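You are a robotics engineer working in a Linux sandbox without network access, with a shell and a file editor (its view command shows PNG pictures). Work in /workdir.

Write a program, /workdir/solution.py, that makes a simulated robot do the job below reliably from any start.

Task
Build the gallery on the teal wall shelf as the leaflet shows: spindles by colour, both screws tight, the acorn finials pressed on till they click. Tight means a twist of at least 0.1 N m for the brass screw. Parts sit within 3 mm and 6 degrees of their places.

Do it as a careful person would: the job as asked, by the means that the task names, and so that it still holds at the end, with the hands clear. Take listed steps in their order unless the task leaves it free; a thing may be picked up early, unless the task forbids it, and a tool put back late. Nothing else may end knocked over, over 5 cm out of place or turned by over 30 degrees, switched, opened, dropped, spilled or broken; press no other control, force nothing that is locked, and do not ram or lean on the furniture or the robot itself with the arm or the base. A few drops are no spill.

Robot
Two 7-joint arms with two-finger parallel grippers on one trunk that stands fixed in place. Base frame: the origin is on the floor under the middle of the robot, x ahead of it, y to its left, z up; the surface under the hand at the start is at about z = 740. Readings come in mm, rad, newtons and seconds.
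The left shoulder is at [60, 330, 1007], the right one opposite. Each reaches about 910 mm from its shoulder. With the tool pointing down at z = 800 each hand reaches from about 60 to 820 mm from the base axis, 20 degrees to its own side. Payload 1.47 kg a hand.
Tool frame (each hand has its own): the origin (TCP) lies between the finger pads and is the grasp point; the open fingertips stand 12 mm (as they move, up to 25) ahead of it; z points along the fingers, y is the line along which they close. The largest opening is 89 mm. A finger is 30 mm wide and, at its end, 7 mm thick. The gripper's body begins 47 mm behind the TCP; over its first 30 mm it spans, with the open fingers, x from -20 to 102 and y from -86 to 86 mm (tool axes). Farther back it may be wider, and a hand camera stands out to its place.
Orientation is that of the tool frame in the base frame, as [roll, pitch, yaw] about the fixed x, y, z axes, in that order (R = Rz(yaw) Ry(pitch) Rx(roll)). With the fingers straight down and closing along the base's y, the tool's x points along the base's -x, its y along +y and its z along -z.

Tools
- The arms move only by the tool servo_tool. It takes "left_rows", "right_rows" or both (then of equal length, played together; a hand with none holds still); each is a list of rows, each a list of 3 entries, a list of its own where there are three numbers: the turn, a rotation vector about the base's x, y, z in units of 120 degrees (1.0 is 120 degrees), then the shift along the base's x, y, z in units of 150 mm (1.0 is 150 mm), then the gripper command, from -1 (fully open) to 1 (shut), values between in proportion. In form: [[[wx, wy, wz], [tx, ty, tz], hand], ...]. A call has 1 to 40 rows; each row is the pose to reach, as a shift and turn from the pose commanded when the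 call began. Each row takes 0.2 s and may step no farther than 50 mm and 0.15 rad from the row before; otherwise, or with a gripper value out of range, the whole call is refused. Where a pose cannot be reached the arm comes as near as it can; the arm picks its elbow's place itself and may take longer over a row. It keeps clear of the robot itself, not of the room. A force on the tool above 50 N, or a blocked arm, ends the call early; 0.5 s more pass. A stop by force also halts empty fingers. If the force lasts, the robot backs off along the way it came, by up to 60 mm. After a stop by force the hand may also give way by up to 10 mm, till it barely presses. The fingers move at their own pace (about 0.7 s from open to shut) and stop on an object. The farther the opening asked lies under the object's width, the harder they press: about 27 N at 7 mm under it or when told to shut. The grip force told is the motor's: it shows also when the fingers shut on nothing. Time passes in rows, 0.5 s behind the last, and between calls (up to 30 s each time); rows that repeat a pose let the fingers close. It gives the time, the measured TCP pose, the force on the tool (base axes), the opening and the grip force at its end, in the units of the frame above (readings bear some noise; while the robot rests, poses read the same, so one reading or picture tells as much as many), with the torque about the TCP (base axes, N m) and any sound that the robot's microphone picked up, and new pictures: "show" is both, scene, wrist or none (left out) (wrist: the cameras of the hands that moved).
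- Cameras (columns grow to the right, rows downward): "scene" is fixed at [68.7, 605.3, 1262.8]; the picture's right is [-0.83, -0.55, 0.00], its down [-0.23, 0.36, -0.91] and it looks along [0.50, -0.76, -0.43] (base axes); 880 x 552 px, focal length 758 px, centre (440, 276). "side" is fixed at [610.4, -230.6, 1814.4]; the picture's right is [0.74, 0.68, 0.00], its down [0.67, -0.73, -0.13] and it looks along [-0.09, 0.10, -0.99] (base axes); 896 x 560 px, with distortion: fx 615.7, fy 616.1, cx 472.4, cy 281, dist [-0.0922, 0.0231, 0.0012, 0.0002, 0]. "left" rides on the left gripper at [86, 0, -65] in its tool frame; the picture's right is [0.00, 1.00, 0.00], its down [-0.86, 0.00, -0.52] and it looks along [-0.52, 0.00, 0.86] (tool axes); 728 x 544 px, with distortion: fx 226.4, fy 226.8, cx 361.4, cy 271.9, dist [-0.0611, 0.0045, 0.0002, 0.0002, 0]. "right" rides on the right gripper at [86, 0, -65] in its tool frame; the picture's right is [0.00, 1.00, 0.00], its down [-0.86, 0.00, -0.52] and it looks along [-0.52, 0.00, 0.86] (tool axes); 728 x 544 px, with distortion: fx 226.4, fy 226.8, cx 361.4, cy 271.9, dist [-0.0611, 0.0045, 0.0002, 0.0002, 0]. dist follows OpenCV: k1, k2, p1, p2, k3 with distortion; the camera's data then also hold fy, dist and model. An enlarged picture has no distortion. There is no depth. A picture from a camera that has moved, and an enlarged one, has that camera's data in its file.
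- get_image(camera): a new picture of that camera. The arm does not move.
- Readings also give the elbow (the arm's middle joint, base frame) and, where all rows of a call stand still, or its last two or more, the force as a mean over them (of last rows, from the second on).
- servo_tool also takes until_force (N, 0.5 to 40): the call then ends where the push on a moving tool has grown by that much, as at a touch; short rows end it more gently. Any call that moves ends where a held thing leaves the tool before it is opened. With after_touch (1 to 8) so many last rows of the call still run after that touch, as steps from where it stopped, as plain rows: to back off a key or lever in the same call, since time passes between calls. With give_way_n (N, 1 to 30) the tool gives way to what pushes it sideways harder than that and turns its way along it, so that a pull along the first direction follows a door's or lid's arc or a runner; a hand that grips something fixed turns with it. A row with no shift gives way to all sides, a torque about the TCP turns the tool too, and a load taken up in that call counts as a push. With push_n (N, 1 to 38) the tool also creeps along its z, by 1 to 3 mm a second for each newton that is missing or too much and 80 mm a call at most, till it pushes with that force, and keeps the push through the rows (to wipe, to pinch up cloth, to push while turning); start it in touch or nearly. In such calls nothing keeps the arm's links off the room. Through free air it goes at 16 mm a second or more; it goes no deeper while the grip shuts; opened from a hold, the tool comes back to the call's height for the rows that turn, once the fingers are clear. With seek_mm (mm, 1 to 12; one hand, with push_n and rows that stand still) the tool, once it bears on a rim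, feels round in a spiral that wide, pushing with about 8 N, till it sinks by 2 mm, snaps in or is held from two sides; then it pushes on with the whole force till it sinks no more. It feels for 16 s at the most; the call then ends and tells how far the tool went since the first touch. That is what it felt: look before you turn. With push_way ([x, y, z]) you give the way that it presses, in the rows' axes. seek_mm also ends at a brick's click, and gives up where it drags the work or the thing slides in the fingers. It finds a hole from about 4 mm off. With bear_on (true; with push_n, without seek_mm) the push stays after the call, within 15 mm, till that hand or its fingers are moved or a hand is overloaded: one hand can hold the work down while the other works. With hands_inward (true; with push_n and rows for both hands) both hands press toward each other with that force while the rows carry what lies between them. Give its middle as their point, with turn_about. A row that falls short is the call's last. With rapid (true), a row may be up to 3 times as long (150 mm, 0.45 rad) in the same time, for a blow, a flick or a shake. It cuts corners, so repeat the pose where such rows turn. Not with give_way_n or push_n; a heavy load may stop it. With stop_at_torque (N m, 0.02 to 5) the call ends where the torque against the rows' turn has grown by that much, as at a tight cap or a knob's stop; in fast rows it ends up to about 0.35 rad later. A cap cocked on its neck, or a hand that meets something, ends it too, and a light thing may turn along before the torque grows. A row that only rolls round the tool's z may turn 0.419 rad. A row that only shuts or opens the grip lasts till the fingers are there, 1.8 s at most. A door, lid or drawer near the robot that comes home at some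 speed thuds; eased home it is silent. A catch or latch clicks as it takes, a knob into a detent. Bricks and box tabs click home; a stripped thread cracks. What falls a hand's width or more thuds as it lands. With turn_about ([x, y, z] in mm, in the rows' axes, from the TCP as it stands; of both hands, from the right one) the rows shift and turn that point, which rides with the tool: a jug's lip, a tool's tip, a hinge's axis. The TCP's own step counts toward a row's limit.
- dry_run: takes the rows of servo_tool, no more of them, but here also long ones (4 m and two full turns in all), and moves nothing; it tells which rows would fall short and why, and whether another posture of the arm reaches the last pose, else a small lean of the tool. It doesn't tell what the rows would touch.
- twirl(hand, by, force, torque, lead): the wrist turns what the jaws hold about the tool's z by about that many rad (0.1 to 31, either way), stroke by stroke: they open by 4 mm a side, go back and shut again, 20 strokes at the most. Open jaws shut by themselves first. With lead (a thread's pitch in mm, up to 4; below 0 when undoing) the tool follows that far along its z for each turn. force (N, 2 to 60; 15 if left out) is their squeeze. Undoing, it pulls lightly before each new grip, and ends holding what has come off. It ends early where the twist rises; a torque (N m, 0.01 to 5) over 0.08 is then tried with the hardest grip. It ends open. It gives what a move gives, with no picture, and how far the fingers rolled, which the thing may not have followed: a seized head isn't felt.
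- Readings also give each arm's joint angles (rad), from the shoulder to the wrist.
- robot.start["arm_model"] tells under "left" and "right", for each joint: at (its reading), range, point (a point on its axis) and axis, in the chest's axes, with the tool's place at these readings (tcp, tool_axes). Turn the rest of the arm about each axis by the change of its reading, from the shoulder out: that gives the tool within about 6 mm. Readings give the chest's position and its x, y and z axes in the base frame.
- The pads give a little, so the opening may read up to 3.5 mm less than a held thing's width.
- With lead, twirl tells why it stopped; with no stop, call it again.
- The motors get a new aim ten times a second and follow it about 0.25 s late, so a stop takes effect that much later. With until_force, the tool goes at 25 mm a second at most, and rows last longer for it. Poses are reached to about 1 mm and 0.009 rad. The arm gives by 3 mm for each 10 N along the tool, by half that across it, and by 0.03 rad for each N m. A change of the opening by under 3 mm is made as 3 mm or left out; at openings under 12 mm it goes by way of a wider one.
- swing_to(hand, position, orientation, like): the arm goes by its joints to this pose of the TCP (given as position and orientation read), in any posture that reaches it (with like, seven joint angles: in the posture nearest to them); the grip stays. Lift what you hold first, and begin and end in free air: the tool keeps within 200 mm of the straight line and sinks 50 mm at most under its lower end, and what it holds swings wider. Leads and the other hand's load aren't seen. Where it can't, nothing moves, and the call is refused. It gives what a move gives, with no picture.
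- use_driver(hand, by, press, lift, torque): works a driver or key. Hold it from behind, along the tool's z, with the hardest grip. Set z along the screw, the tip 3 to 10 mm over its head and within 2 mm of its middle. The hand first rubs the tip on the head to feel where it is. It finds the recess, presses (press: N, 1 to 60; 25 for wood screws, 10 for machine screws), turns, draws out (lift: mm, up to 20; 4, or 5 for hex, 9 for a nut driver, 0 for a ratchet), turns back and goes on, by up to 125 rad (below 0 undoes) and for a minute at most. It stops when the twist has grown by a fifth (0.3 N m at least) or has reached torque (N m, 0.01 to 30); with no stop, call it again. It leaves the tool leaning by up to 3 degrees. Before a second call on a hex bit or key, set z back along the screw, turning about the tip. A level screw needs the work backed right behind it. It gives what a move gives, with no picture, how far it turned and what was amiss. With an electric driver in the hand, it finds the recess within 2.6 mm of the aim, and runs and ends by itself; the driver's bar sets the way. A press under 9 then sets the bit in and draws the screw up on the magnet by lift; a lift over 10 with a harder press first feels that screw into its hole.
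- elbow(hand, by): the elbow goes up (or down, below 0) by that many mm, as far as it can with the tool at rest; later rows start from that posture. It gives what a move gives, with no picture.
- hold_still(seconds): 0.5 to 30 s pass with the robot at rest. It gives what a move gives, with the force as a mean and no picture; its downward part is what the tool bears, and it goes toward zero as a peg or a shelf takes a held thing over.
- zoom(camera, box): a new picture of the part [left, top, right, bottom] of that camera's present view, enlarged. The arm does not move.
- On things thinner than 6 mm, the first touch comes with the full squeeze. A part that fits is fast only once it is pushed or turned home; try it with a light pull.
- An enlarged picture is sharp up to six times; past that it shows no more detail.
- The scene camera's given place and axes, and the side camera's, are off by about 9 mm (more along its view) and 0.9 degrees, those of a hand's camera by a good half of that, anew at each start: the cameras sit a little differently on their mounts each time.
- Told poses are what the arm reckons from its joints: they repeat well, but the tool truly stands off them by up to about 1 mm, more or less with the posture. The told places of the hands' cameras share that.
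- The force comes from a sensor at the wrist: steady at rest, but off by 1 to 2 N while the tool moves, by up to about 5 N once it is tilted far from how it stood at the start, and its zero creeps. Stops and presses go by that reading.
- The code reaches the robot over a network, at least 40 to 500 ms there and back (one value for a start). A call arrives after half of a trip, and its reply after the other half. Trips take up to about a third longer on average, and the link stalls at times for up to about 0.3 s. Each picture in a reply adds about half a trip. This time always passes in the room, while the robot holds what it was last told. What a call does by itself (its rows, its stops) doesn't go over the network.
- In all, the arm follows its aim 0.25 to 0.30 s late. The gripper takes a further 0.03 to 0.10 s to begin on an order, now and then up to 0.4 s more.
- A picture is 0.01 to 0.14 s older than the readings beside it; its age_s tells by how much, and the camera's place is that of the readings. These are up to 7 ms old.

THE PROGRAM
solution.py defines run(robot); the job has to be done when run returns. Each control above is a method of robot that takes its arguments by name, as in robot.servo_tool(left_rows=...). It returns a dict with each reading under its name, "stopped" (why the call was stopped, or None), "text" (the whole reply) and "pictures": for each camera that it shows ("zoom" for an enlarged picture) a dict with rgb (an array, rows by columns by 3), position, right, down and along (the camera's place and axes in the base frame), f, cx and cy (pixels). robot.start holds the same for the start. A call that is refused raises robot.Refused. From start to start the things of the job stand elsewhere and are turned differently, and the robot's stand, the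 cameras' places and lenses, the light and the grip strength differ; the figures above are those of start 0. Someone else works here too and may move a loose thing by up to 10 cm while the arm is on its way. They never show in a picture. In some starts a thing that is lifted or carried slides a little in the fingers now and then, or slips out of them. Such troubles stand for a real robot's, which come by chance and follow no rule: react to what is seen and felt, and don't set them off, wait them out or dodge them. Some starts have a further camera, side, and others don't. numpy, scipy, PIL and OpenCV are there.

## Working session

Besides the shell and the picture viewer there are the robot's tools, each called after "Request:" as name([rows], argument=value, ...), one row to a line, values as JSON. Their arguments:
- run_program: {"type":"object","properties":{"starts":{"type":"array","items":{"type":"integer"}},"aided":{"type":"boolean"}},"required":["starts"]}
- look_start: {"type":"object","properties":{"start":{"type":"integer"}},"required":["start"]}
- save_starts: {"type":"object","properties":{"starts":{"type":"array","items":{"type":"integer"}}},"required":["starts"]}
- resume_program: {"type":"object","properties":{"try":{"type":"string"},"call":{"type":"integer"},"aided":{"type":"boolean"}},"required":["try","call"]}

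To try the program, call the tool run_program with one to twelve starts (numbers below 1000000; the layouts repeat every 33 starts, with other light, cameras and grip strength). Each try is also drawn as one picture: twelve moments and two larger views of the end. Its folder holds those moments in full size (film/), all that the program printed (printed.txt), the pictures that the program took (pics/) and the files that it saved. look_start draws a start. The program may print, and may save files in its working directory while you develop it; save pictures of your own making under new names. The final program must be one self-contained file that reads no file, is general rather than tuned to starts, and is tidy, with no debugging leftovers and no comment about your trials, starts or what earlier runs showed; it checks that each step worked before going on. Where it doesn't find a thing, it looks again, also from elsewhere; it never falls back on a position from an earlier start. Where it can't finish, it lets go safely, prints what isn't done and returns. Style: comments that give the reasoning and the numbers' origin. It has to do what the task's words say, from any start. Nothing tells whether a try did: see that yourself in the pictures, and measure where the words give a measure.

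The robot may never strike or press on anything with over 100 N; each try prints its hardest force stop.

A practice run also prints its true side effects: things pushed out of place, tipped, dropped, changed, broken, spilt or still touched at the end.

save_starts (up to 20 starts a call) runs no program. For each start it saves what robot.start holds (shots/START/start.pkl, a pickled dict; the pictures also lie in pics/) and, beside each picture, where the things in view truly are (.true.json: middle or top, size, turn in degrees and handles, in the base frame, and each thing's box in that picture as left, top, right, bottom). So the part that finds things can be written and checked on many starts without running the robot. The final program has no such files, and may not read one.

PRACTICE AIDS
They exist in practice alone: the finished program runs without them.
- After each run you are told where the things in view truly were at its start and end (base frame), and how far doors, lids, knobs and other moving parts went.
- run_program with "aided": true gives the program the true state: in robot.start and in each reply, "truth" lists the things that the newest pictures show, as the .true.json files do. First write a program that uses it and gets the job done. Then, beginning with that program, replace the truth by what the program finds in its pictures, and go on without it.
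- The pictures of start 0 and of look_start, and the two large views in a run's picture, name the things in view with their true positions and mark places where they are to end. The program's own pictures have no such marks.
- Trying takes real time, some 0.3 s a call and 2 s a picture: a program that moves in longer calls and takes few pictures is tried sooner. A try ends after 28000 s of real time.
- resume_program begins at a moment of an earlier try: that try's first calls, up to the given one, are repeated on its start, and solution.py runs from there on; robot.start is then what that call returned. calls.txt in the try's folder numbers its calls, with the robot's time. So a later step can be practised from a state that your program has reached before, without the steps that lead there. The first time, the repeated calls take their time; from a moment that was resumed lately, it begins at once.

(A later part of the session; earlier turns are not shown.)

```bash
cd /workdir; wc -l src/*.py; cat src/h_job.py
```

```text
   101 src/a_head.py
   279 src/b_shapes.py
   295 src/c_vision.py
   427 src/d_arm.py
   140 src/e_calib.py
   295 src/f_world.py
   293 src/g_plan.py
   441 src/h_job.py
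   210 src/i_screws.py
   161 src/j_run.py
  2642 total


# ---------------------------------------------------------------------------------------------
# Looking, taking and putting
# ---------------------------------------------------------------------------------------------

ALONG_X = np.array([-20, 0, 20, 160, 180, 200]) * DEG  # hand yaws that lay the picture's long side along the board
# The pushes in N that end a descent. The arm's lag adds some 10 N, and the fingers hold 20 N by friction.
PUSH = {POST: 10, FERRULE: 6, SPINDLE: 10, RAIL: 10, SCREW: 8, FINIAL: 5}
FINIAL_PRESS = 18  # N; a finial clicks at 13 to 15
SEATED = 1.5  # a part that stops short by more than this stands on the rim; the lowest rim is 3 mm high


def tool_for(seat_pose, shape, held, tool):
    """The pose nearest to `tool` that has the held part at the seat."""
    part = tool @ held
    axis = np.cross(part[:3, 2], seat_pose[:3, 2])
    part = turned(part, unit(axis) * angle_between(part[:3, 2], seat_pose[:3, 2]), part[:3, 3])
    if shape.profile is None:
        period = 2 * np.pi / len(HOLDS[shape][0].faces)
        twist = azimuth((inverse(part) @ seat_pose)[:, 0])
        part = part @ frame(rz((twist + period / 2) % period - period / 2))
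    return frame(part[:3, :3], seat_pose[:3, 3]) @ inverse(held)


def furthest_move(shape, a, b):
    """How far the part's outline lies apart at two poses; a turned part may spin."""
    points = shape.points * ((1, 1, 1) if shape.profile is None else (0, 0, 1))
    return float(np.linalg.norm(apply(a, points) - apply(b, points), axis=1).max())


def measure_held(errand, view, others=Solids()):
    """Measures how the part lies in the fingers, where its weight or a push may have slid or swung it.

    One picture cannot tell a shift along the line of sight, so once the part has been seen in the
    hand, any change is put down to a slide up or down.
    """
    tool, held = view.tool, errand.held
    down, first_down = (unit(-pose[2, :3] * (1, 0, 1)) for pose in (tool, errand.pick))
    ways = [down] + [first_down] * (not errand.measured and angle_between(down, first_down) > 0.3)
    spread = (0.25, 0.3, 1.5, 0.01, 0.03, 0.01) if errand.measured else (0.7, 0.4, 0.7, 0.01, 0.03, 0.01)
    axes = tool[:3, :3] @ np.stack([np.cross(EY, down), EY, down], 1)
    grip = apply(held, np.mean(errand.hold.zone) * UP)
    for slides, swings, enough in ((range(-4, 11, 2), [0], 0.82), (range(-8, 27, 2), [0, -8, 8, -16, 16], 0.72)):
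        guesses = [(0.06 * bool(slide or swing), tool @ shifted(turned(held, swing * DEG * EY, grip), slide * way))
                   for way, slide, swing in itertools.product(ways, slides, swings)]
        share, pose = best_fit(errand.thing.shape, guesses, view, spread, others, axes=axes)
        log('held', '%.2f' % share, apply(inverse(tool) @ pose, errand.thing.shape.middle) - apply(held, errand.thing.shape.middle), turn_between(held, inverse(tool) @ pose) / DEG)
        if share > enough:
            errand.held, errand.measured = inverse(tool) @ pose, True
            errand.arm.load = apply(errand.held, errand.thing.shape.points)
            return
    raise Trouble(f"the {errand.thing.kind.name} is not seen in the fingers")


def feel_in(arm, goal, force, spots):
    """Lowers the tool to the goal; where its load lands on the rim, it tries again at the next of the spots.

    The fits are closer than the arm's repeatability of some 0.4 mm. Spot 0 is the goal itself, and
    the others wind outward from it like a sunflower's seeds. Gives how far short it ended.
    """
    for k in spots:
        aside = shifted(goal, 0.35 * np.sqrt(k) * rz(2.4 * k) @ EX)
        if k:
            arm.line(shifted(aside, (arm.pose[2, 3] - goal[2, 3] + 1.5) * UP))
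        arm.line(shifted(aside, -(2 + 0.4 * force) * UP), 2, until_force=force)
        short = arm.pose[2, 3] - goal[2, 3]
        log('peck', k, arm.pose[:3, 3] - goal[:3, 3], arm.value('wrist_force'))
        if short < SEATED:
            break
    return short


class Bench:
    """The two arms and what they know of the place."""

    def __init__(self, robot):
        self.left, self.right = self.arms = [Arm(robot, "left"), Arm(robot, "right")]
        self.world, self.steps = None, []
        self.focus = np.array([560, -80, 770.0])  # the place last worked at
        self.shelf_in_doubt = False
        self.homes = {}  # where the things that are not built in were first taken from

    # ----- looking

    def survey(self, arm, solids):
        """Four pictures from above that cover this arm's half of the board and the table around it."""
        views = []
        for x, y in ((-110, 70), (90, 70), (90, 340), (-110, 340)):
            centre = apply(self.world.shelf, (x, arm.side * y, -SHELF_HEIGHT))
            arm.look_from_above(centre, 340, solids, yaws=ALONG_X)
            views.append(arm.look_at(centre, 175))
        arm.park(solids)
        return views

    def get_ready(self, setbacks):
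        """Finds the shelf, calibrates both hands on it and takes stock. Each new try starts from another place."""
        ground, middle = unknown_ground(), np.array([520, -80, 770.0]) + 90 * bool(setbacks) * rz(2.4 * len(setbacks)) @ EX
        self.left.park(ground)
        self.right.look_from_above(middle, 370, ground, yaws=ALONG_X)
        shelf = find_shelf(self.right.look_at(middle + 40 * EX, 420))
        self.world = world = World(calibrate(self.right, shelf))
        views = self.survey(self.right, ground)
        self.left.mount.offset = self.left.mount.offset + world.shelf[:3, 3] - calibrate(self.left, world.shelf)[:3, 3]
        views += self.survey(self.left, ground)
        world.find_board(views)
        world.find_long(RAILS, views, world.shelf[:3, 3], 400)
        world.find_long(DRIVERS, views, world.shelf[:3, 3], 400)
        world.find_long(LEAFLETS, views, apply(world.shelf, (330, 0, 0)), 200)
        for thing in world.find_small(views):  # each gets a close look before it is gripped
            if thing.merit > LIKELY / 2 and world.lacks(thing.kind) and world.has_room_for(thing):
                world.things.append(thing)
        self.steps = leaflet_steps(world.shelf)

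    def make_way_for(self, arm):
        (self.left if arm is self.right else self.right).park(self.world.solids())

    def arm_for(self, point):
        arm = min(self.arms, key=lambda arm: np.linalg.norm(arm.shoulder - point))
        self.make_way_for(arm)
        return arm

    def look_about(self, place, height, effort=6):
        """Takes in what lies about that place."""
        arm = self.arm_for(place)
        arm.look_from_above(place, height, self.world.solids())
        view = arm.look_at(place, 0.55 * height)
        self.world.observe(view, arm.look_at, effort)
        return view

    def search(self, kind, height):
        """Looks the table over patch by patch, the nearest first, for one more small part or for a long one."""
        world, views, known = self.world, [], len(self.world.loose(kind))
        patches = [apply(world.shelf, (x, y, -SHELF_HEIGHT)) for x in (-160, 0, 170) for y in range(-450, 451, 180)]
        for patch in [self.focus] + sorted(patches, key=lambda patch: np.linalg.norm(patch - self.focus)):
            with contextlib.suppress(Trouble):
                views.append(self.look_about(np.r_[patch[:2], world.board_top], height, 12 * (kind in SMALL_KINDS)))
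                if kind in LONG_KINDS:
                    world.find_long(kind, views, world.shelf[:3, 3], 400)
            log('search', kind.name, patch, len(world.loose(kind)))
            if len(world.loose(kind)) > known if kind in SMALL_KINDS else any(it.sure for it in world.loose(kind)):
                return

    def inspect(self, errand):
        """Looks at the errand's part from above, where it may have been moved; gives it and the camera's place."""
        arm, world, kind, place = errand.arm, self.world, errand.thing.kind, errand.thing.middle
        arm.look_from_above(place, 210, world.solids(), near=errand.q_pick)
        view = arm.look_at(place, NUDGE + 0.7 * kind.shape.radius * (kind in LONG_KINDS))
        world.observe(view, arm.look_at, 4)
        if kind in LONG_KINDS:
            world.find_long(kind, [view], place, NUDGE)
        thing = min(world.loose(kind), key=lambda other: np.linalg.norm(other.middle - place), default=None)
        if thing is not None and np.linalg.norm(thing.middle - place) < 30:
            thing.set_aside = errand.thing.set_aside
            if kind in SMALL_KINDS:
                world.things.remove(thing)
                thing = world.second_look(thing, arm.look_at(thing.middle, kind.shape.radius + 10), [kind])
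                world.things += [thing] if thing else []
            if thing is not None:
                log('inspect', thing.kind.name, thing.middle, thing.pose[:3, 2], np.array(thing.debug), 'moved', thing.middle - place)
                return thing, view.eye
        raise Trouble(f"the {kind.name} is not where it was")

    def follow_shelf(self):
        """Measures the shelf anew. It stands loose on its mat, and takes along what is built on it."""
        world, middle = self.world, apply(self.world.shelf, SHELF.middle * (1, 1, 0))
        arm = self.arm_for(middle)
        arm.look_from_above(middle, 270, world.solids())
        view = arm.look_at(middle, 230)
        built = [thing for thing in world.things if thing.seat is not None]
        whole = Group([(SHELF, world.shelf)] + [(thing.shape, thing.pose) for thing in built])

        def fitted(move):
            for reach in (4, 2):
                move = fit(whole, move, [view], (5, 5, 0.01, 1e-4, 1e-4, 0.03), reach, pivot=apply(move, middle))
            return agreement(whole, move, [view], tolerance=0.6)[0], move

        # Once the rail is on, it hides much of the shelf and is the better mark.
        shape, pose = next(((thing.shape, thing.pose) for thing in built if thing.kind is RAILS), (SHELF, world.shelf))
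        guesses = [turned(pose, twist * UP, middle) for twist in np.arange(-20, 20.1, 1) * DEG]
        found = Plan([view], pose[:3, 3], 330, 1.5).search(shape, guesses, NUDGE, pieces=200)
        share, move = max(map(fitted, [np.eye(4)] + [it @ inverse(pose) for _, it in found[:3]]), key=lambda option: option[0])
        log('shelf', share, apply(move, middle) - middle, turn_between(np.eye(4), move) / DEG)
        if share < 0.7:
            raise Trouble("the shelf is not seen")
        if furthest_move(SHELF, world.shelf, move @ world.shelf) > 2.5:  # less may be the arm's own error
            for holder in built + sum(self.steps, []):
                holder.pose = move @ holder.pose
            world.shelf = move @ world.shelf

    def measure_seat(self, view, seat, hiding=Solids()):
        """The seat's pose as this picture shows it, from the shelf and from what the part will touch there."""
        built = [(t.shape, t.pose) for t in self.world.things if t.seat is not None and t is not seat.thing]
        points = apply(seat.pose, seat.kind.shape.points)
        built.append((SHELF, self.world.shelf))
        touched = [shape.solids.moved(pose).distance(points).min() < 2 for shape, pose in built]
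        others = sum((shape.solids.moved(pose) for (shape, pose), it in zip(built, touched) if not it), hiding)
        group, spread = Group(list(itertools.compress(built, touched))), (1.5, 1.5, 0.3, 0.002, 0.002, 0.004)
        guesses = [(0, np.eye(4))] + [(0.15, frame(origin=way)) for way in circle(4.5, 6)]
        _, error = best_fit(group, guesses, view, spread, others, reach=3.5, pivot=seat.rim)
        error = fit(group, error, [view], spread, 1.5, others=others, pivot=seat.rim)
        share, length = agreement(group, error, [view], others)
        log('seat', np.array([share, length]), apply(error, seat.rim) - seat.rim, turn_between(np.eye(4), error) * 1e3)
        self.shelf_in_doubt |= share < 0.45 or np.linalg.norm(apply(error, seat.rim) - seat.rim) > 4
        if share < 0.45 or length < 25:
            raise Trouble(f"the place of a {seat.kind.name} is not seen")
        return error @ seat.pose

    def sight(self, seat, view):
        """The pose in which the picture shows the seat's part at or near its place, or None."""
        shape, others = seat.kind.shape, self.world.solids(seat.thing).near(seat.rim, 200)
        try:
            seen = self.measure_seat(view, seat, shape.solids.grown(0.5).moved(seat.pose))
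        except Trouble:
            return None
        guesses = [(0.05 * way.any(), shifted(seen, way)) for way in (0 * UP, *circle(2, 4), 2 * UP, 4 * UP, 7 * UP)]
        share, pose = best_fit(shape, guesses, view, (0.7, 0.7, 1, 0.03, 0.03, 0.03), others.moved(seen @ inverse(seat.pose)))
        log('SEATED?', seat.kind.name, '%.2f' % share, apply(pose, shape.middle) - apply(seen, shape.middle), turn_between(seen, pose) / DEG)
        return seat.pose @ inverse(seen) @ pose if share > 0.7 else None

    def face(self, seat):
        """Brings a camera in front of the seat and a little above, where nothing hides it; gives that arm."""
        arm, solids = self.arm_for(seat.rim), self.world.solids()
        for distance in (170, 220):
            eye = seat.rim + distance * self.world.shelf[:3, :3] @ unit(np.array([-1, 0, 0.8]))
            pose, q = arm.lookout(eye, seat.rim, solids)
            if pose is not None:
                arm.travel(pose, q, solids)
                return arm
        raise Trouble(f"no camera gets a sight of the {seat.kind.name}")

    def look_into(self, seat, arm):
        """The pose of the seat's part, or None. What the first picture has against it, a second must bear out."""
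        points = np.vstack([apply(seat.pose, seat.kind.shape.core), seat.rim + circle(35, 8)])
        pose = self.sight(seat, arm.look(points))
        return pose if seat.has(pose) else self.sight(seat, self.face(seat).look(points))

    def vacate(self, seat, pose):
        """The seat's part counts as loose again, at that pose if it was seen."""
        thing, seat.thing, seat.checked, self.focus = seat.thing, None, False, seat.rim
        thing.seat, thing.askew, thing.pose = None, True, thing.pose if pose is None else pose
        self.look_about(seat.rim, 220)
        raise Trouble(f"the {seat.kind.name} is not in its seat")

    def confirm(self, seat, arm):
        pose = self.look_into(seat, arm)
        if not seat.has(pose):
            self.vacate(seat, pose)

    # ----- taking a part

    def choose(self, seats, setbacks):
        """The handiest errand for one of the seats. What lies where there have been setbacks comes last."""
        def wanted():
            return [thing for kind in kinds for thing in world.loose(kind)]

        def cheapest(things, seats):
            errands = [plan(self.arms, thing, [seat for seat in seats if seat.kind is thing.kind], world, self.arms)
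                       for thing in things]
            return min(filter(None, errands), default=None, key=lambda errand: errand.cost - 3 * errand.thing.set_aside
                       + 4 * sum(np.linalg.norm(errand.thing.middle - place) < 15 for place in setbacks))

        world, kinds = self.world, list(dict.fromkeys(seat.kind for seat in seats))
        errand = cheapest(wanted(), seats)
        if errand is None:  # what is known may not lie quite as thought, and there may be more
            for thing in wanted():
                self.look_about(thing.middle, 200)
            for kind in [kind for kind in kinds if world.lacks(kind) or kind in LONG_KINDS][:1]:
                self.search(kind, (300 if kind in LONG_KINDS else 220) + 40 * (len(setbacks) % 3))
            errand = cheapest(wanted(), seats)
        if errand is None:  # a neighbour may be in the fingers' way
            errand = cheapest([other for kind in (FERRULES, SCREWS, FINIALS) for other in world.loose(kind) if any(
                0 < thing.solids.distance(other.middle[None])[0] < 45 for thing in wanted())], [])
        if errand is None:
            raise NoGrip(f"no {kinds[0].name} is found that can be gripped")
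        return errand

    def approach(self, arm, thing, seats, last_eye):
        """Brings the open fingers over the part and measures it from there; gives the errand to go by."""
        world, shape = self.world, thing.shape
        sight = (last_eye - thing.middle) / (last_eye - thing.middle)[2]
        for _ in range(3):
            errand = plan([arm], thing, seats, world, self.arms)
            if errand is None:
                raise Trouble(f"no grip on the {thing.kind.name} has room")
            log('plan', arm.name, type(errand.hold).__name__, '%.1f' % errand.cost, errand.pick[:3, 3], yt(errand.pick), errand.opening, '->', errand.seat.pose[:3, 3], yt(errand.place))
            arm.tried = [errand.pick, errand.place]
            above = shifted(errand.pick, clearing(thing.top, errand.pick, errand.opening) * UP)
            arm.set_grip(errand.opening)
            arm.go_over(above, errand.q_pick, world.solids())
            if hidden_share(arm, above, thing.core, world.solids(thing)) > 0.6:  # as behind the backboard
                return errand
            view, before = arm.look_at(thing.middle, shape.radius + 10), thing.pose
            # From above it is hard to tell whether a thing at the board's edge is on the board or beside it.
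            lifts = BOARD_THICKNESS * np.array([0, -0.5, 0.5, -1, 1])
            guesses = [(0.01 * abs(lift), shifted(before, lift * sight)) for lift in lifts]
            spread = world.spread(thing) if thing.kind in LONG_KINDS else (2, 2, 0.4, 0.04, 0.04, 0.1)
            share, pose = best_fit(shape, guesses, view, spread, world.solids(thing).near(thing.middle, 150), tolerance=0.45, reach=2.5)
            log('approach', apply(pose, shape.middle), pose[:3, 2], share, furthest_move(shape, before, pose))
            if share < 0.5:
                raise Trouble(f"the {thing.kind.name} is not under the fingers")
            thing.pose = pose
            if furthest_move(shape, before, pose) < 2:
                break
        errand.pick = shifted(errand.pick, (thing.middle - apply(before, shape.middle)) * (1, 1, 0))
        return errand

    def pick(self, errand):
        """Shuts the fingers on the part and notes how it lies in them."""
        arm, thing, above = errand.arm, errand.thing, errand.arm.aimed
        if arm.line(errand.pick, 8, until_force=4):
            if arm.pose[2, 3] - errand.pick[2, 3] > 2.5:
                arm.move(above)
                raise Trouble(f"the fingers met something at the {thing.kind.name}")
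            arm.rise(0.7)
        arm.set_grip(0)
        if abs(arm.opening - errand.hold.width) > 3:
            arm.set_grip(errand.opening)
            arm.move(above)
            raise Trouble(f"the fingers did not get the {thing.kind.name}")
        held = inverse(arm.pose) @ thing.pose
        if (errand.place @ held)[:3, 2] @ errand.seat.pose[:3, 2] < 0 and thing.shape is FERRULE:  # either end up
            held = held @ frame(ry(np.pi), FERRULE_HEIGHT * UP)
        log('picked', held[:3, 3], held[:3, 2], arm.value('wrist_force'))
        errand.pick, errand.held = arm.pose, errand.hold.squared(thing.shape, held)
        arm.load, thing.pose, thing.askew = apply(errand.held, thing.shape.points), arm.pose @ errand.held, False
        if thing.kind is DRIVERS:
            self.homes.setdefault(DRIVERS, thing.pose)
        self.world.things.remove(thing)

    @contextlib.contextmanager
    def holding(self, seats, setbacks):
        """Takes up a part for one of the seats, if need be after setting it or a neighbour aside.

        If it is still in the hand afterwards, it goes back.
        """
        for _ in range(4):
            errand = self.choose(seats, setbacks)
            self.focus = errand.thing.middle
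            self.make_way_for(errand.arm)
            thing, eye = self.inspect(errand)
            errand = self.approach(errand.arm, thing, [seat for seat in seats if seat.kind is thing.kind], eye)
            self.pick(errand)
            try:
                errand.arm.rise(40, 10)
                if errand.seat in seats:
                    yield errand
                    return
                self.set_aside(errand)
            finally:
                if errand.held is not None:
                    self.put_back(errand)
        raise Trouble(f"no grip takes a {seats[0].kind.name} to its place")

    # ----- putting it down

    def let_go(self, errand, pose):
        arm, thing = errand.arm, errand.thing
        arm.load, errand.held, thing.pose = np.zeros((0, 3)), None, pose
        self.world.things.append(thing)
        arm.set_grip(errand.hold.width + 2 * SLACK)
        arm.rise(max(clearing(thing.top, arm.pose, arm.opening), 15))

    def put_back(self, errand):
        """Takes the part back to where it came from or, if it has slipped out, looks where it fell."""
        arm, thing = errand.arm, errand.thing
        with contextlib.suppress(Trouble):
            arm.rise(30)
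        for home in (self.homes.get(thing.kind, thing.pose), thing.pose, None):
            with contextlib.suppress(Trouble):
                if len(arm.load):
                    goal = shifted(arm.aimed, (self.world.table - apply(arm.aimed, arm.load)[:, 2].min()) * UP)
                    if home is not None:  # with no way back, it is set down right here
                        goal = tool_for(home, thing.shape, errand.held, errand.pick)
                        arm.go_over(shifted(goal, 40 * UP), errand.q_pick, self.world.solids())
                    feel_in(arm, goal, 3, range(8 if thing.shape is SPINDLE else 1))  # the rack has holes too
                    return self.let_go(errand, arm.pose @ errand.held)
        if errand.held is not None:
            self.focus, arm.load = np.r_[arm.pose[:2, 3], self.world.board_top], np.zeros((0, 3))
            arm.set_grip(FULL_OPENING / 2)
            self.look_about(self.focus, 260)

    def set_aside(self, errand):
        arm = errand.arm
        arm.go_over(shifted(errand.place, 25 * UP), errand.q_place, self.world.solids())
        arm.line(shifted(errand.place, -1 * UP), 5, until_force=3)
        errand.thing.set_aside = True
        self.let_go(errand, arm.pose @ errand.held)

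    def line_up(self, errand, seen):
        """Measures part and seat in one picture, so that the arm's error drops out; gives the seat's pose."""
        arm, seat, shape = errand.arm, errand.seat, errand.thing.shape
        hover = seat.hover - 40 * self.world.shelf[:3, 0] * (shape is RAIL)  # right over its seat, the rail hides it
        for _ in range(3):
            arm.move(shifted(tool_for(seen, shape, errand.held, arm.aimed), hover), 10)
            view = arm.look(np.vstack([apply(arm.pose @ errand.held, shape.points), seat.rim + circle(45, 8)]))
            measure_held(errand, view)
            part = view.tool @ errand.held
            seen = self.measure_seat(view, seat, shape.solids.grown(0.5).moved(part))
            if furthest_move(shape, part, shifted(tool_for(seen, shape, errand.held, arm.aimed) @ errand.held, hover)) < 4.5:
                break
        return seen

    def insert(self, errand):
        arm, seat, shape, seen = errand.arm, errand.seat, errand.thing.shape, errand.seat.pose
        in_front = 40 * self.world.shelf[:3, 0] * (shape is RAIL)
        above = shifted(tool_for(seen, shape, errand.held, errand.place), seat.hover - in_front)
        arm.go_over(above, errand.q_place, self.world.solids())
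        clicks, spots = arm.clicks, itertools.count(1)
        for attempt in range(6):
            seen = self.line_up(errand, seen)
            goal = tool_for(seen, shape, errand.held, arm.aimed)
            if shape is RAIL:
                arm.move(shifted(goal, seat.hover), 10)
            arm.move(shifted(goal, (seat.entry + 2) * UP), 6)
            if shape is FINIAL:  # its socket is a millimetre wider all round than the screw's head
                arm.line(shifted(goal, -3 * UP), 2, until_force=PUSH[shape])
                if arm.clicks == clicks:
                    arm.press(FINIAL_PRESS)
                if arm.clicks > clicks:
                    break
            elif shape is SCREW:  # each landing swings it a little between the pads, so it is looked at again
                feel_in(arm, goal, PUSH[shape], [max(attempt - 1, 0)])
            else:
                feel_in(arm, goal, PUSH[shape], [0, *itertools.islice(spots, 3)])
            # A part that stands on the rim may have slid up in the fingers while the tool went all the way.
            allowed = SEATED + 1.0 * (shape is FINIAL)
            if arm.pose[2, 3] - goal[2, 3] < allowed:
                view = arm.look(np.vstack([apply(arm.pose @ errand.held, shape.points), seat.rim + circle(25, 8)]))
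                with contextlib.suppress(Trouble):
                    measure_held(errand, view, self.world.solids().near(seat.rim, 150).moved(seen @ inverse(seat.pose)))
                if (arm.pose @ errand.held)[2, 3] - seen[2, 3] < allowed:
                    break
            arm.line(shifted(arm.aimed, (seen[2, 3] + seat.hover[2] - (arm.pose @ errand.held)[2, 3]) * UP), 10)
        else:
            raise Trouble(f"the {seat.kind.name} does not go in")
        log('INSERTED', seat.kind.name, (arm.pose @ errand.held)[:3, 3] - seen[:3, 3], arm.value('wrist_force'), arm.clicks - clicks)
        seat.thing, errand.thing.seat, seat.fast = errand.thing, seat, shape is FINIAL and arm.clicks > clicks
        self.let_go(errand, seat.pose)
        if not seat.fast:
            self.confirm(seat, arm)
```

```bash
cd /workdir; cat src/d_arm.py
```

```text
# ---------------------------------------------------------------------------------------------
# The arms
# ---------------------------------------------------------------------------------------------

# The links with all joints at 0 and the joints' ranges, from robot.start["arm_model"].
UPPER_ARM, FOREARM, WRIST = np.array([[52.5, 0, 293.0], [-77.5, 0, 342.5], [-76.0, 0, 246.8]])
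JOINT_LOW = np.array([-3.054, -2.024, -3.054, -0.052, -3.054, -1.658, -3.054])
JOINT_HIGH = np.array([3.054, 2.059, 3.054, 3.159, 3.054, 3.106, 3.054])
STRETCHED = np.arctan2(52.5, 293.0) + np.arctan2(77.5, 342.5)  # the elbow joint with the arm straight
FULL_OPENING = 88.8
TRUNK = box((-200, 130), (-270, 270), (0, 1100))
LEVER = 400.0  # a shift by this much weighs like a turn by one radian


class Mount:
    """One hand's calibration: its camera's error, the arm's against the other arm, and the colour gains."""

    def __init__(self, gains):
        self.correction, self.offset, self.gains = np.eye(4), np.zeros(3), gains


_hand_points = {}


def hand_points(opening):
    """Points all over the hand (tool frame), and the gap that each is to keep from other things.

    The finger plates must work right down on a surface, so they are modelled closely, round corners
    and all; the rest is known less well and keeps more room.
    """
    key = round(opening)
    if key not in _hand_points:
        plates, links = finger_solids(opening)
        fine = plates.skin(4.1)
        corner = np.array([FINGER_HALF_WIDTH, finger_tip(opening)]) - FINGER_CORNER
        beyond = np.stack([np.abs(fine[:, 0]), fine[:, 2]], 1) - corner
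        sharp = (beyond > 0).all(1)
        fine[sharp, 0] -= 0.3 * FINGER_CORNER * np.sign(fine[sharp, 0])
        fine[sharp, 2] -= 0.3 * FINGER_CORNER
        groups = [(fine, 0.0), (links.skin(8), 2.0), (HAND_BODY.skin(14), 5.0)]
        _hand_points[key] = (np.concatenate([g for g, _ in groups]),
                             np.concatenate([np.full(len(g), gap) for g, gap in groups]))
    return _hand_points[key]


def hand_room(pose, opening, solids):
    """How much room the hand has at this pose, beyond the gaps it should keep."""
    points, gaps = hand_points(opening)
    near = solids.near(apply(pose, (20, 0, -90)), 190)
    return float((near.distance(apply(pose, points)) - gaps).min())


class Arm:
    """One arm: its kinematics, its moves and its camera. Poses are in the frame common to both arms."""

    def __init__(self, robot, name):
        self.robot, self.name = robot, name
        self.side = 1 if name == "left" else -1
        self.shoulder = np.array(robot.start["arm_model"][name]["point"][0]) + robot.start["chest position"]
        self.lens = robot.start["pictures"][name]
        self.mount = Mount(white_balance(self.lens["rgb"]))
        self.reading = self.reply = robot.start
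        self.aim = self.told_pose  # the pose last commanded, from which servo rows count
        self.grip = FULL_OPENING  # the opening last commanded
        self.load = np.zeros((0, 3))  # points of what the hand holds, in the tool frame
        self.camera = inverse(self.told_pose) @ camera_pose(self.lens)
        self.clicks = 0  # how many have been heard during this arm's moves
        self.tried, self.snags = [], []  # the tool's poses in the errand under way, and in those that went wrong

    # ----- readings

    def value(self, what):
        return np.array(self.reading[f"{self.name}_{what}"], float)

    @property
    def told_pose(self):
        return frame(Rotation.from_euler("xyz", self.value("orientation")).as_matrix(), self.value("position"))

    @property
    def pose(self):
        return shifted(self.told_pose, self.mount.offset)

    @property
    def joints(self):
        return self.value("joint angles")

    @property
    def opening(self):
        return float(self.value("gripper_width"))

    # ----- kinematics

    def forward(self, q):
        """The tool's pose at these joint angles, and the places of elbow and wrist."""
        s = -self.side
        upper = rz(s * q[0]) @ ry(q[1]) @ rz(s * q[2])
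        fore = upper @ ry(q[3])
        last = fore @ rz(s * q[4]) @ ry(q[5])
        elbow = self.shoulder + self.mount.offset + upper @ UPPER_ARM
        wrist = elbow + fore @ FOREARM
        return frame(last @ rz(s * q[6] + np.pi), wrist + last @ WRIST), elbow, wrist

    def jacobian(self, q):
        """The tool's pose, and for each joint (columns) the tool's shift in levers and its turn."""
        pose, elbow, wrist = self.forward(q)
        links = itertools.accumulate((ry(a) if i % 2 else rz(-self.side * a) for i, a in enumerate(q)), np.matmul)
        axes = np.array([link[:, 1] if i % 2 else -self.side * link[:, 2] for i, link in enumerate(links)])
        points = np.repeat([self.shoulder + self.mount.offset, elbow, wrist, pose[:3, 3]], (3, 1, 2, 1), 0)
        return pose, np.vstack([np.cross(axes, pose[:3, 3] - points).T / LEVER, axes.T])

    def postures(self, pose):
        """Joint angles that reach the pose, in closed form for each of many angles of the last joint."""
        s = -self.side
        q7 = np.linspace(JOINT_LOW[6], JOINT_HIGH[6], 120)
        last = pose[:3, :3] @ rz(-np.pi - s * q7)
        reach = pose[:3, 3] - last @ WRIST - self.shoulder - self.mount.offset
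        a, b = np.linalg.norm(UPPER_ARM), np.linalg.norm(FOREARM)
        bend = ((reach ** 2).sum(1) - a * a - b * b) / (2 * a * b)
        q4 = np.arccos(np.clip(bend, -1, 1)) + STRETCHED
        seen = ry(-q4) @ UPPER_ARM + FOREARM  # shoulder to wrist, in the forearm's frame
        # The forearm lies square to joint 6, at a known angle to the line from shoulder to wrist.
        hinge = last[:, :, 1]
        flat = reach - hinge * (reach * hinge).sum(1, keepdims=True)
        cos = seen[:, 2] / np.linalg.norm(flat, axis=1)
        ok = (np.abs(bend) < 1) & (np.abs(cos) < 1)
        q4, q7, last, reach, seen, hinge, flat, cos = (v[ok] for v in (q4, q7, last, reach, seen, hinge, flat, cos))
        found = []
        for swivel in (1, -1):
            z = unit(flat) * cos[:, None] + swivel * np.cross(hinge, unit(flat)) * np.sqrt(1 - cos ** 2)[:, None]
            x = (reach - seen[:, 2:] * z) / seen[:, :1]
            fore = np.stack([x, np.cross(z, x), z], -1)
            upper, wrist = fore @ ry(-q4), fore.transpose(0, 2, 1) @ last
            q5, q6 = np.arctan2(-wrist[:, 0, 1], wrist[:, 1, 1]), np.arctan2(-wrist[:, 2, 0], wrist[:, 2, 2])
            for lean in (1, -1):
                q1 = np.arctan2(lean * upper[:, 1, 2], lean * upper[:, 0, 2])
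                q2 = lean * np.arccos(np.clip(upper[:, 2, 2], -1, 1))
                q3 = np.arctan2(lean * upper[:, 2, 1], -lean * upper[:, 2, 0])
                found.append(np.stack([s * q1, q2, s * q3, q4, s * q5, q6, q7], 1))
        found = np.concatenate(found)
        return found[((found > JOINT_LOW + 0.06) & (found < JOINT_HIGH - 0.06)).all(1)]

    @staticmethod
    def strain(q):
        """How awkward postures are: elbow swung out or low, arm stretched or folded, joints near their ends."""
        q = np.atleast_2d(q)
        ends = np.maximum(0.35 - np.minimum(q - JOINT_LOW, JOINT_HIGH - q), 0).sum(1)
        return (0.6 * np.abs(q[:, 2]) + 0.25 * np.abs(q[:, 4]) + 0.5 * np.maximum(np.abs(q[:, 0]) - 1.0, 0) + 6 * ends
                + 4 * np.maximum(STRETCHED + 0.5 - q[:, 3], 0) + 0.5 * np.maximum(1.9 - q[:, 3], 0)
                + 3 * np.maximum(-0.5 - q[:, 5], 0))

    def posture(self, pose, near=None, pull=0.15):
        """The easiest posture for the pose and its cost; `pull` is the price of a radian away from `near`."""
        q = self.postures(pose)
        if not len(q):
            return None, np.inf
        cost = self.strain(q)
        if near is not None:
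            cost = cost + pull * np.linalg.norm(q - near, axis=1)
        return q[cost.argmin()], float(cost.min())

    def link_room(self, q, solids):
        """Room about the forearm and wrist (50 mm in radius), also from the hand's own camera."""
        pose, elbow, wrist = self.forward(q)
        share = np.linspace(0, 1, 9)[:, None]
        forearm = elbow + share * (wrist - elbow)
        points = np.vstack([forearm, wrist + share[::2] * (apply(pose, (0, 0, -230)) - wrist)])
        to_camera = np.linalg.norm(forearm - apply(pose, (94, 0, -79)), axis=1).min() - 75
        return min(float(solids.distance(points).min()) - 55, to_camera)

    # ----- moves

    def call(self, control, **arguments):
        try:
            self.reply = getattr(self.robot, control)(**arguments)
        except self.robot.Refused as refusal:
            raise Refusal(f"{control} was refused: {refusal}") from None
        self.reading = {**self.reading, **self.reply}
        self.clicks += any(sound in str(self.reply.get("heard")) for sound in ("snap", "click"))
        if len(self.load) and self.opening < 4:  # no part is that thin
            self.load, self.aim = np.zeros((0, 3)), self.told_pose
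            raise Trouble(f"a part has slipped out of the {self.name} hand")
        return self.reply

    def servo(self, poses, **options):
        """Leads the tool through the poses, one a row; tells whether something ended the call early."""
        rows = []
        for pose in poses:
            told = shifted(pose, -self.mount.offset)
            rows.append([(turn_between(self.aim, told) / (120 * DEG)).tolist(),
                         ((told[:3, 3] - self.aim[:3, 3]) / 150).tolist(), 1 - 2 * self.grip / FULL_OPENING])
        stopped = self.call("servo_tool", **{f"{self.name}_rows": rows}, **options)["stopped"]
        self.aim = self.told_pose if stopped or "push_n" in options else told
        return bool(stopped)

    @property
    def aimed(self):
        return shifted(self.aim, self.mount.offset)

    def line(self, goal, step=35.0, **options):
        """A straight move with `step` mm a row; tells whether it was ended early."""
        start = self.aimed
        count = np.ceil(max(np.linalg.norm(goal[:3, 3] - start[:3, 3]) / step,
                            np.linalg.norm(turn_between(start, goal)) / 0.13, 1))
        count = int(min(count, 40))
        return self.servo([blend(start, goal, (i + 1) / count) for i in range(count)], **options)

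    def move(self, goal, step=35.0, **options):
        """A straight move that has to arrive."""
        for _ in range(2):
            if self.line(goal, step, **options):
                break
            if np.linalg.norm(self.pose[:3, 3] - goal[:3, 3]) + 100 * np.linalg.norm(turn_between(self.pose, goal)) < 4:
                return
            self.aim = self.told_pose
        raise Trouble(f"the {self.name} hand did not arrive: {self.reply['stopped'] or 'out of reach'}")

    def rise(self, height, step=15.0):
        self.move(shifted(self.aimed, height * UP), step)

    def press(self, force):
        """Bears down with that force for three seconds, and eases off; the arm gives too much to press by distance."""
        for rows, push in ((15, force), (10, 4)):
            self.servo([self.aimed] * rows, push_n=push, push_way=[0, 0, -1])

        self.grip = float(np.clip(opening, 0, FULL_OPENING))
        self.servo([self.aimed])

    def swing(self, q, splits=3):
        """A move by the joints. The robot turns down some long ones, which then go in halves."""
        told = shifted(self.forward(q)[0], -self.mount.offset)
        try:
            self.call("swing_to", hand=self.name, position=told[:3, 3].tolist(), like=q.tolist(),
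                      orientation=Rotation.from_matrix(told[:3, :3]).as_euler("xyz").tolist())
        except Refusal:
            if not splits:
                raise
            self.swing((self.joints + q) / 2, splits - 1)
            return self.swing(q, splits - 1)
        self.aim = self.told_pose if self.reply["stopped"] else told
        if self.reply["stopped"]:
            raise Trouble(f"the {self.name} arm was stopped: {self.reply['stopped']}")

    def go_over(self, pose, q, solids, **options):
        """Travels to a pose that lies a little above the one for which posture q was planned."""
        q = self.posture(pose, q, pull=2)[0]
        if q is None:
            raise Trouble(f"the {self.name} hand cannot get there")
        self.travel(pose, q, solids, **options)

    def room(self, pose, solids):
        """The room of the hand and of its load at this pose."""
        opening, solids = self.opening if len(self.load) else self.grip, solids + TRUNK
        return min(hand_room(pose, opening, solids), float(solids.distance(apply(pose, self.load)).min(initial=1e4)))

    def line_is_clear(self, start, goal, solids, margin):
        """Whether a straight move keeps the margin, or at least the room that its tighter end has."""
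        count = int(max(np.linalg.norm(goal[:3, 3] - start[:3, 3]) / 12,
                        np.linalg.norm(turn_between(start, goal)) / 0.1)) + 2
        rooms = [self.room(blend(start, goal, share), solids) for share in np.linspace(0, 1, count)]
        return min(rooms) >= min(margin, rooms[0] - 0.5, rooms[-1] - 0.5)

    def trace(self, start, goal, q):
        """The postures along a straight move from posture q, or None if the arm cannot make it.

        The robot leads the tool with the least motion of the joints, and so does this.
        """
        count = int(max(np.linalg.norm(goal[:3, 3] - start[:3, 3]) / 30,
                        np.linalg.norm(turn_between(start, goal)) / 0.15)) + 2
        path = [q]
        for share in np.linspace(0, 1, count)[1:]:
            target = blend(start, goal, share)
            for _ in range(8):
                pose, jacobian = self.jacobian(q)
                error = np.r_[(target[:3, 3] - pose[:3, 3]) / LEVER, turn_between(pose, target)]
                if np.linalg.norm(error) < 0.002:
                    break
                q = q + jacobian.T @ np.linalg.solve(jacobian @ jacobian.T + 3e-4 * np.eye(6), error)
                q = np.clip(q, JOINT_LOW + 0.04, JOINT_HIGH - 0.04)
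            else:
                return None
            if np.abs(q - path[-1]).max() > 0.7:  # too near a singular posture
                return None
            path.append(q)
        return path

    def follow(self, start, goal, q):
        path = self.trace(start, goal, q)
        return None if path is None else path[-1]

    def raised(self, pose, q, level):
        """The pose lifted to that level or as near as a straight move gets, drawn in as far as reach demands."""
        inward = unit((self.shoulder - pose[:3, 3]) * (1, 1, 0))
        for lift, draw in itertools.product(np.arange(level - pose[2, 3], 0, -30), (0, 20, 45, 80)):
            high = shifted(pose, lift * UP + draw * inward)
            q_high = self.follow(pose, high, q)
            if q_high is not None and (q_high[3] > STRETCHED + 0.25 or draw == 80):
                return high, q_high
        return pose, q

    def swings(self, q_start, q_end):
        """Postures along a joint move, so close that swing_to's own limits leave each leg as it is."""
        path = np.array([self.forward(q)[0][:3, 3] for q in np.linspace(q_start, q_end, 9)])
        bulge = np.linalg.norm(path - np.linspace(path[0], path[-1], 9), axis=1).max()
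        if bulge < 120 and path[:, 2].min() > min(path[0, 2], path[-1, 2]) - 30:
            return [q_end]
        middle = (q_start + q_end) / 2
        return self.swings(q_start, middle) + self.swings(middle, q_end)

    def detours(self, q_start, q_end):
        """Easy postures high over the way between two others, the least roundabout first."""
        a, b = (self.forward(q)[0][:3, 3] for q in (q_start, q_end))
        found = []
        for share, yaw in itertools.product((0, 0.5, 1), np.arange(8) * 45 * DEG):
            place = np.r_[(0.7 * (a + share * (b - a)) + 0.3 * (self.shoulder + 350 * EX))[:2], 1020]
            found.append(self.posture(frame(tool_axes(yaw), place), (q_start + q_end) / 2, pull=0.5)[0])
        return sorted((q for q in found if q is not None),
                      key=lambda q: np.linalg.norm(q - q_start) + np.linalg.norm(q - q_end))

    def travel(self, goal, q_goal, solids, margin=14.0, insist=False):
        """Goes to a pose in free air by the lowest way: up, across in a line or by the joints, and down.

        A line may end in another posture than the one given, if that is about as easy and none insists.
        """
        def line_serves(a, b, q, q_wanted):
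            path = self.trace(a, b, q)
            if path is None or np.abs(np.diff(path, axis=0)).max() > 0.4:
                return False
            easy = not insist and self.strain(path[-1])[0] < self.strain(q_wanted)[0] + 0.5
            return ((easy or np.abs(path[-1] - q_wanted).max() < 0.25)
                    and all(self.link_room(q, solids) > 0 for q in path[1:]) and self.line_is_clear(a, b, solids, margin))

        def swing_serves(a, b):
            return all(self.room(self.forward(q)[0], solids) > margin and self.link_room(q, solids) > 0
                       for q in np.linspace(a, b, int(np.abs(b - a).max() / 0.05) + 3))

        def ways():
            """Each way's high start and high end, and the postures to swing through between them."""
            ends = []
            for level in min(start[2, 3], goal[2, 3]) + np.array([0, 25, 50, 80, 110, 150, 200, 260]):
                (up, q_up), (over, q_over) = self.raised(start, q_start, level), self.raised(goal, q_goal, level)
                if (min(self.room(up, solids), self.room(over, solids)) >= margin
                        and self.line_is_clear(start, up, solids, 4) and self.line_is_clear(over, goal, solids, 4)):
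                    ends.append((up, q_up, over, q_over))
                    if line_serves(up, over, q_up, q_over):
                        yield up, over, []
                    if swing_serves(q_up, q_over):
                        yield up, over, self.swings(q_up, q_over)
            for up, q_up, over, q_over in ends[::-2]:
                for via in self.detours(q_up, q_over):
                    if swing_serves(q_up, via) and swing_serves(via, q_over):
                        yield up, over, self.swings(q_up, via) + self.swings(via, q_over)
            raise Trouble(f"no free way for the {self.name} hand")

        start, q_start = self.aimed, self.joints
        if np.linalg.norm(goal[:3, 3] - start[:3, 3]) < 200 and line_serves(start, goal, q_start, q_goal):
            return self.move(goal)
        up, over, postures = next(ways())
        if up is not start:
            self.move(up)
        for q in postures:
            self.swing(q)
        if not postures:
            self.move(over)
        if over is not goal:
            self.move(goal)

    # ----- the camera

    def eye_pose(self, pose):
        return pose @ self.camera @ self.mount.correction

    def look(self, points):
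        """An enlarged picture that takes in these points, as far as the camera's field allows.

        The camera's place is reckoned from the tool's, which is read once the arm has settled. The
        place told with the picture has an offset of its own, which would not turn with the hand.
        """
        self.call("hold_still", seconds=0.5)
        local = apply(inverse(self.eye_pose(self.pose)), points)
        flat = np.clip(local[:, :2] / np.maximum(local[:, 2:], 1), -1.8, 1.8)
        square = (flat ** 2).sum(1, keepdims=True)
        k1, k2 = self.lens["dist"][:2] if self.lens.get("dist") is not None else (0, 0)
        pixels = flat * (1 + k1 * square + k2 * square ** 2) * self.lens["f"] + (self.lens["cx"], self.lens["cy"])
        size = np.array(self.lens["rgb"].shape[1::-1], float)
        low, high = np.clip(pixels.min(0), 0, size), np.clip(pixels.max(0), 0, size)
        half = size / 2 * np.clip(1.1 * ((high - low) / size).max(), 1 / 6, 1)  # six times is the last sharp step
        middle = np.clip((low + high) / 2, half, size - half)
        reply = self.call("zoom", camera=self.name, box=np.r_[middle - half, middle + half].tolist())
        return View(reply["pictures"]["zoom"], self)

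    def look_at(self, centre, radius):
        return self.look(centre + radius * np.vstack([self.eye_pose(self.pose)[:3, :2].T * s for s in (1, -1)]))

    def lookout(self, eye, target, solids, yaws=np.arange(24) * 15 * DEG, near=None):
        """The easiest pose, and posture, that has the camera at `eye` and the target clear of the fingers."""
        options = []
        for yaw, off_axis in itertools.product(yaws, (12 * DEG, 0.0, 24 * DEG)):
            # The fingers come into the picture 10 degrees below its middle, so the target goes above that.
            along = unit(target - eye)
            right = unit(np.cross(along, -(rz(yaw) @ EX)) * -1)
            camera = frame(np.stack([right, np.cross(along, right), along], 1) @ turn(-off_axis * EX), eye)
            pose = camera @ inverse(self.camera @ self.mount.correction)
            q, cost = self.posture(pose, self.joints if near is None else near, pull=0.35)
            if q is not None:
                options.append((cost + 2 * abs(off_axis - 12 * DEG), pose, q))
        for _, pose, q in sorted(options, key=lambda option: option[0]):
            if self.room(pose, solids) > 15 and self.link_room(q, solids) > 0:
                return pose, q
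        return None, None

    def look_from_above(self, target, height, solids, **options):
        """Brings the camera over the target, or as nearly so as the arm can."""
        inward = unit((self.shoulder - target) * (1, 1, 0))
        for lean, rise in itertools.product((0, 0.15, 0.3, 0.5), (1, 1.3)):
            pose, q = self.lookout(target + rise * height * (UP + lean * inward), target, solids, **options)
            if pose is not None:
                return self.travel(pose, q, solids)
        raise Trouble(f"the {self.name} camera cannot get over that place")

    def park(self, solids):
        """Out to its own side, clear of the other arm and of the work."""
        pose = frame(tool_axes(self.side * 60 * DEG), self.shoulder + (230, self.side * 290, 20))
        if np.linalg.norm(self.pose[:3, 3] - pose[:3, 3]) > 30:
            self.travel(pose, self.posture(pose)[0], solids)
```

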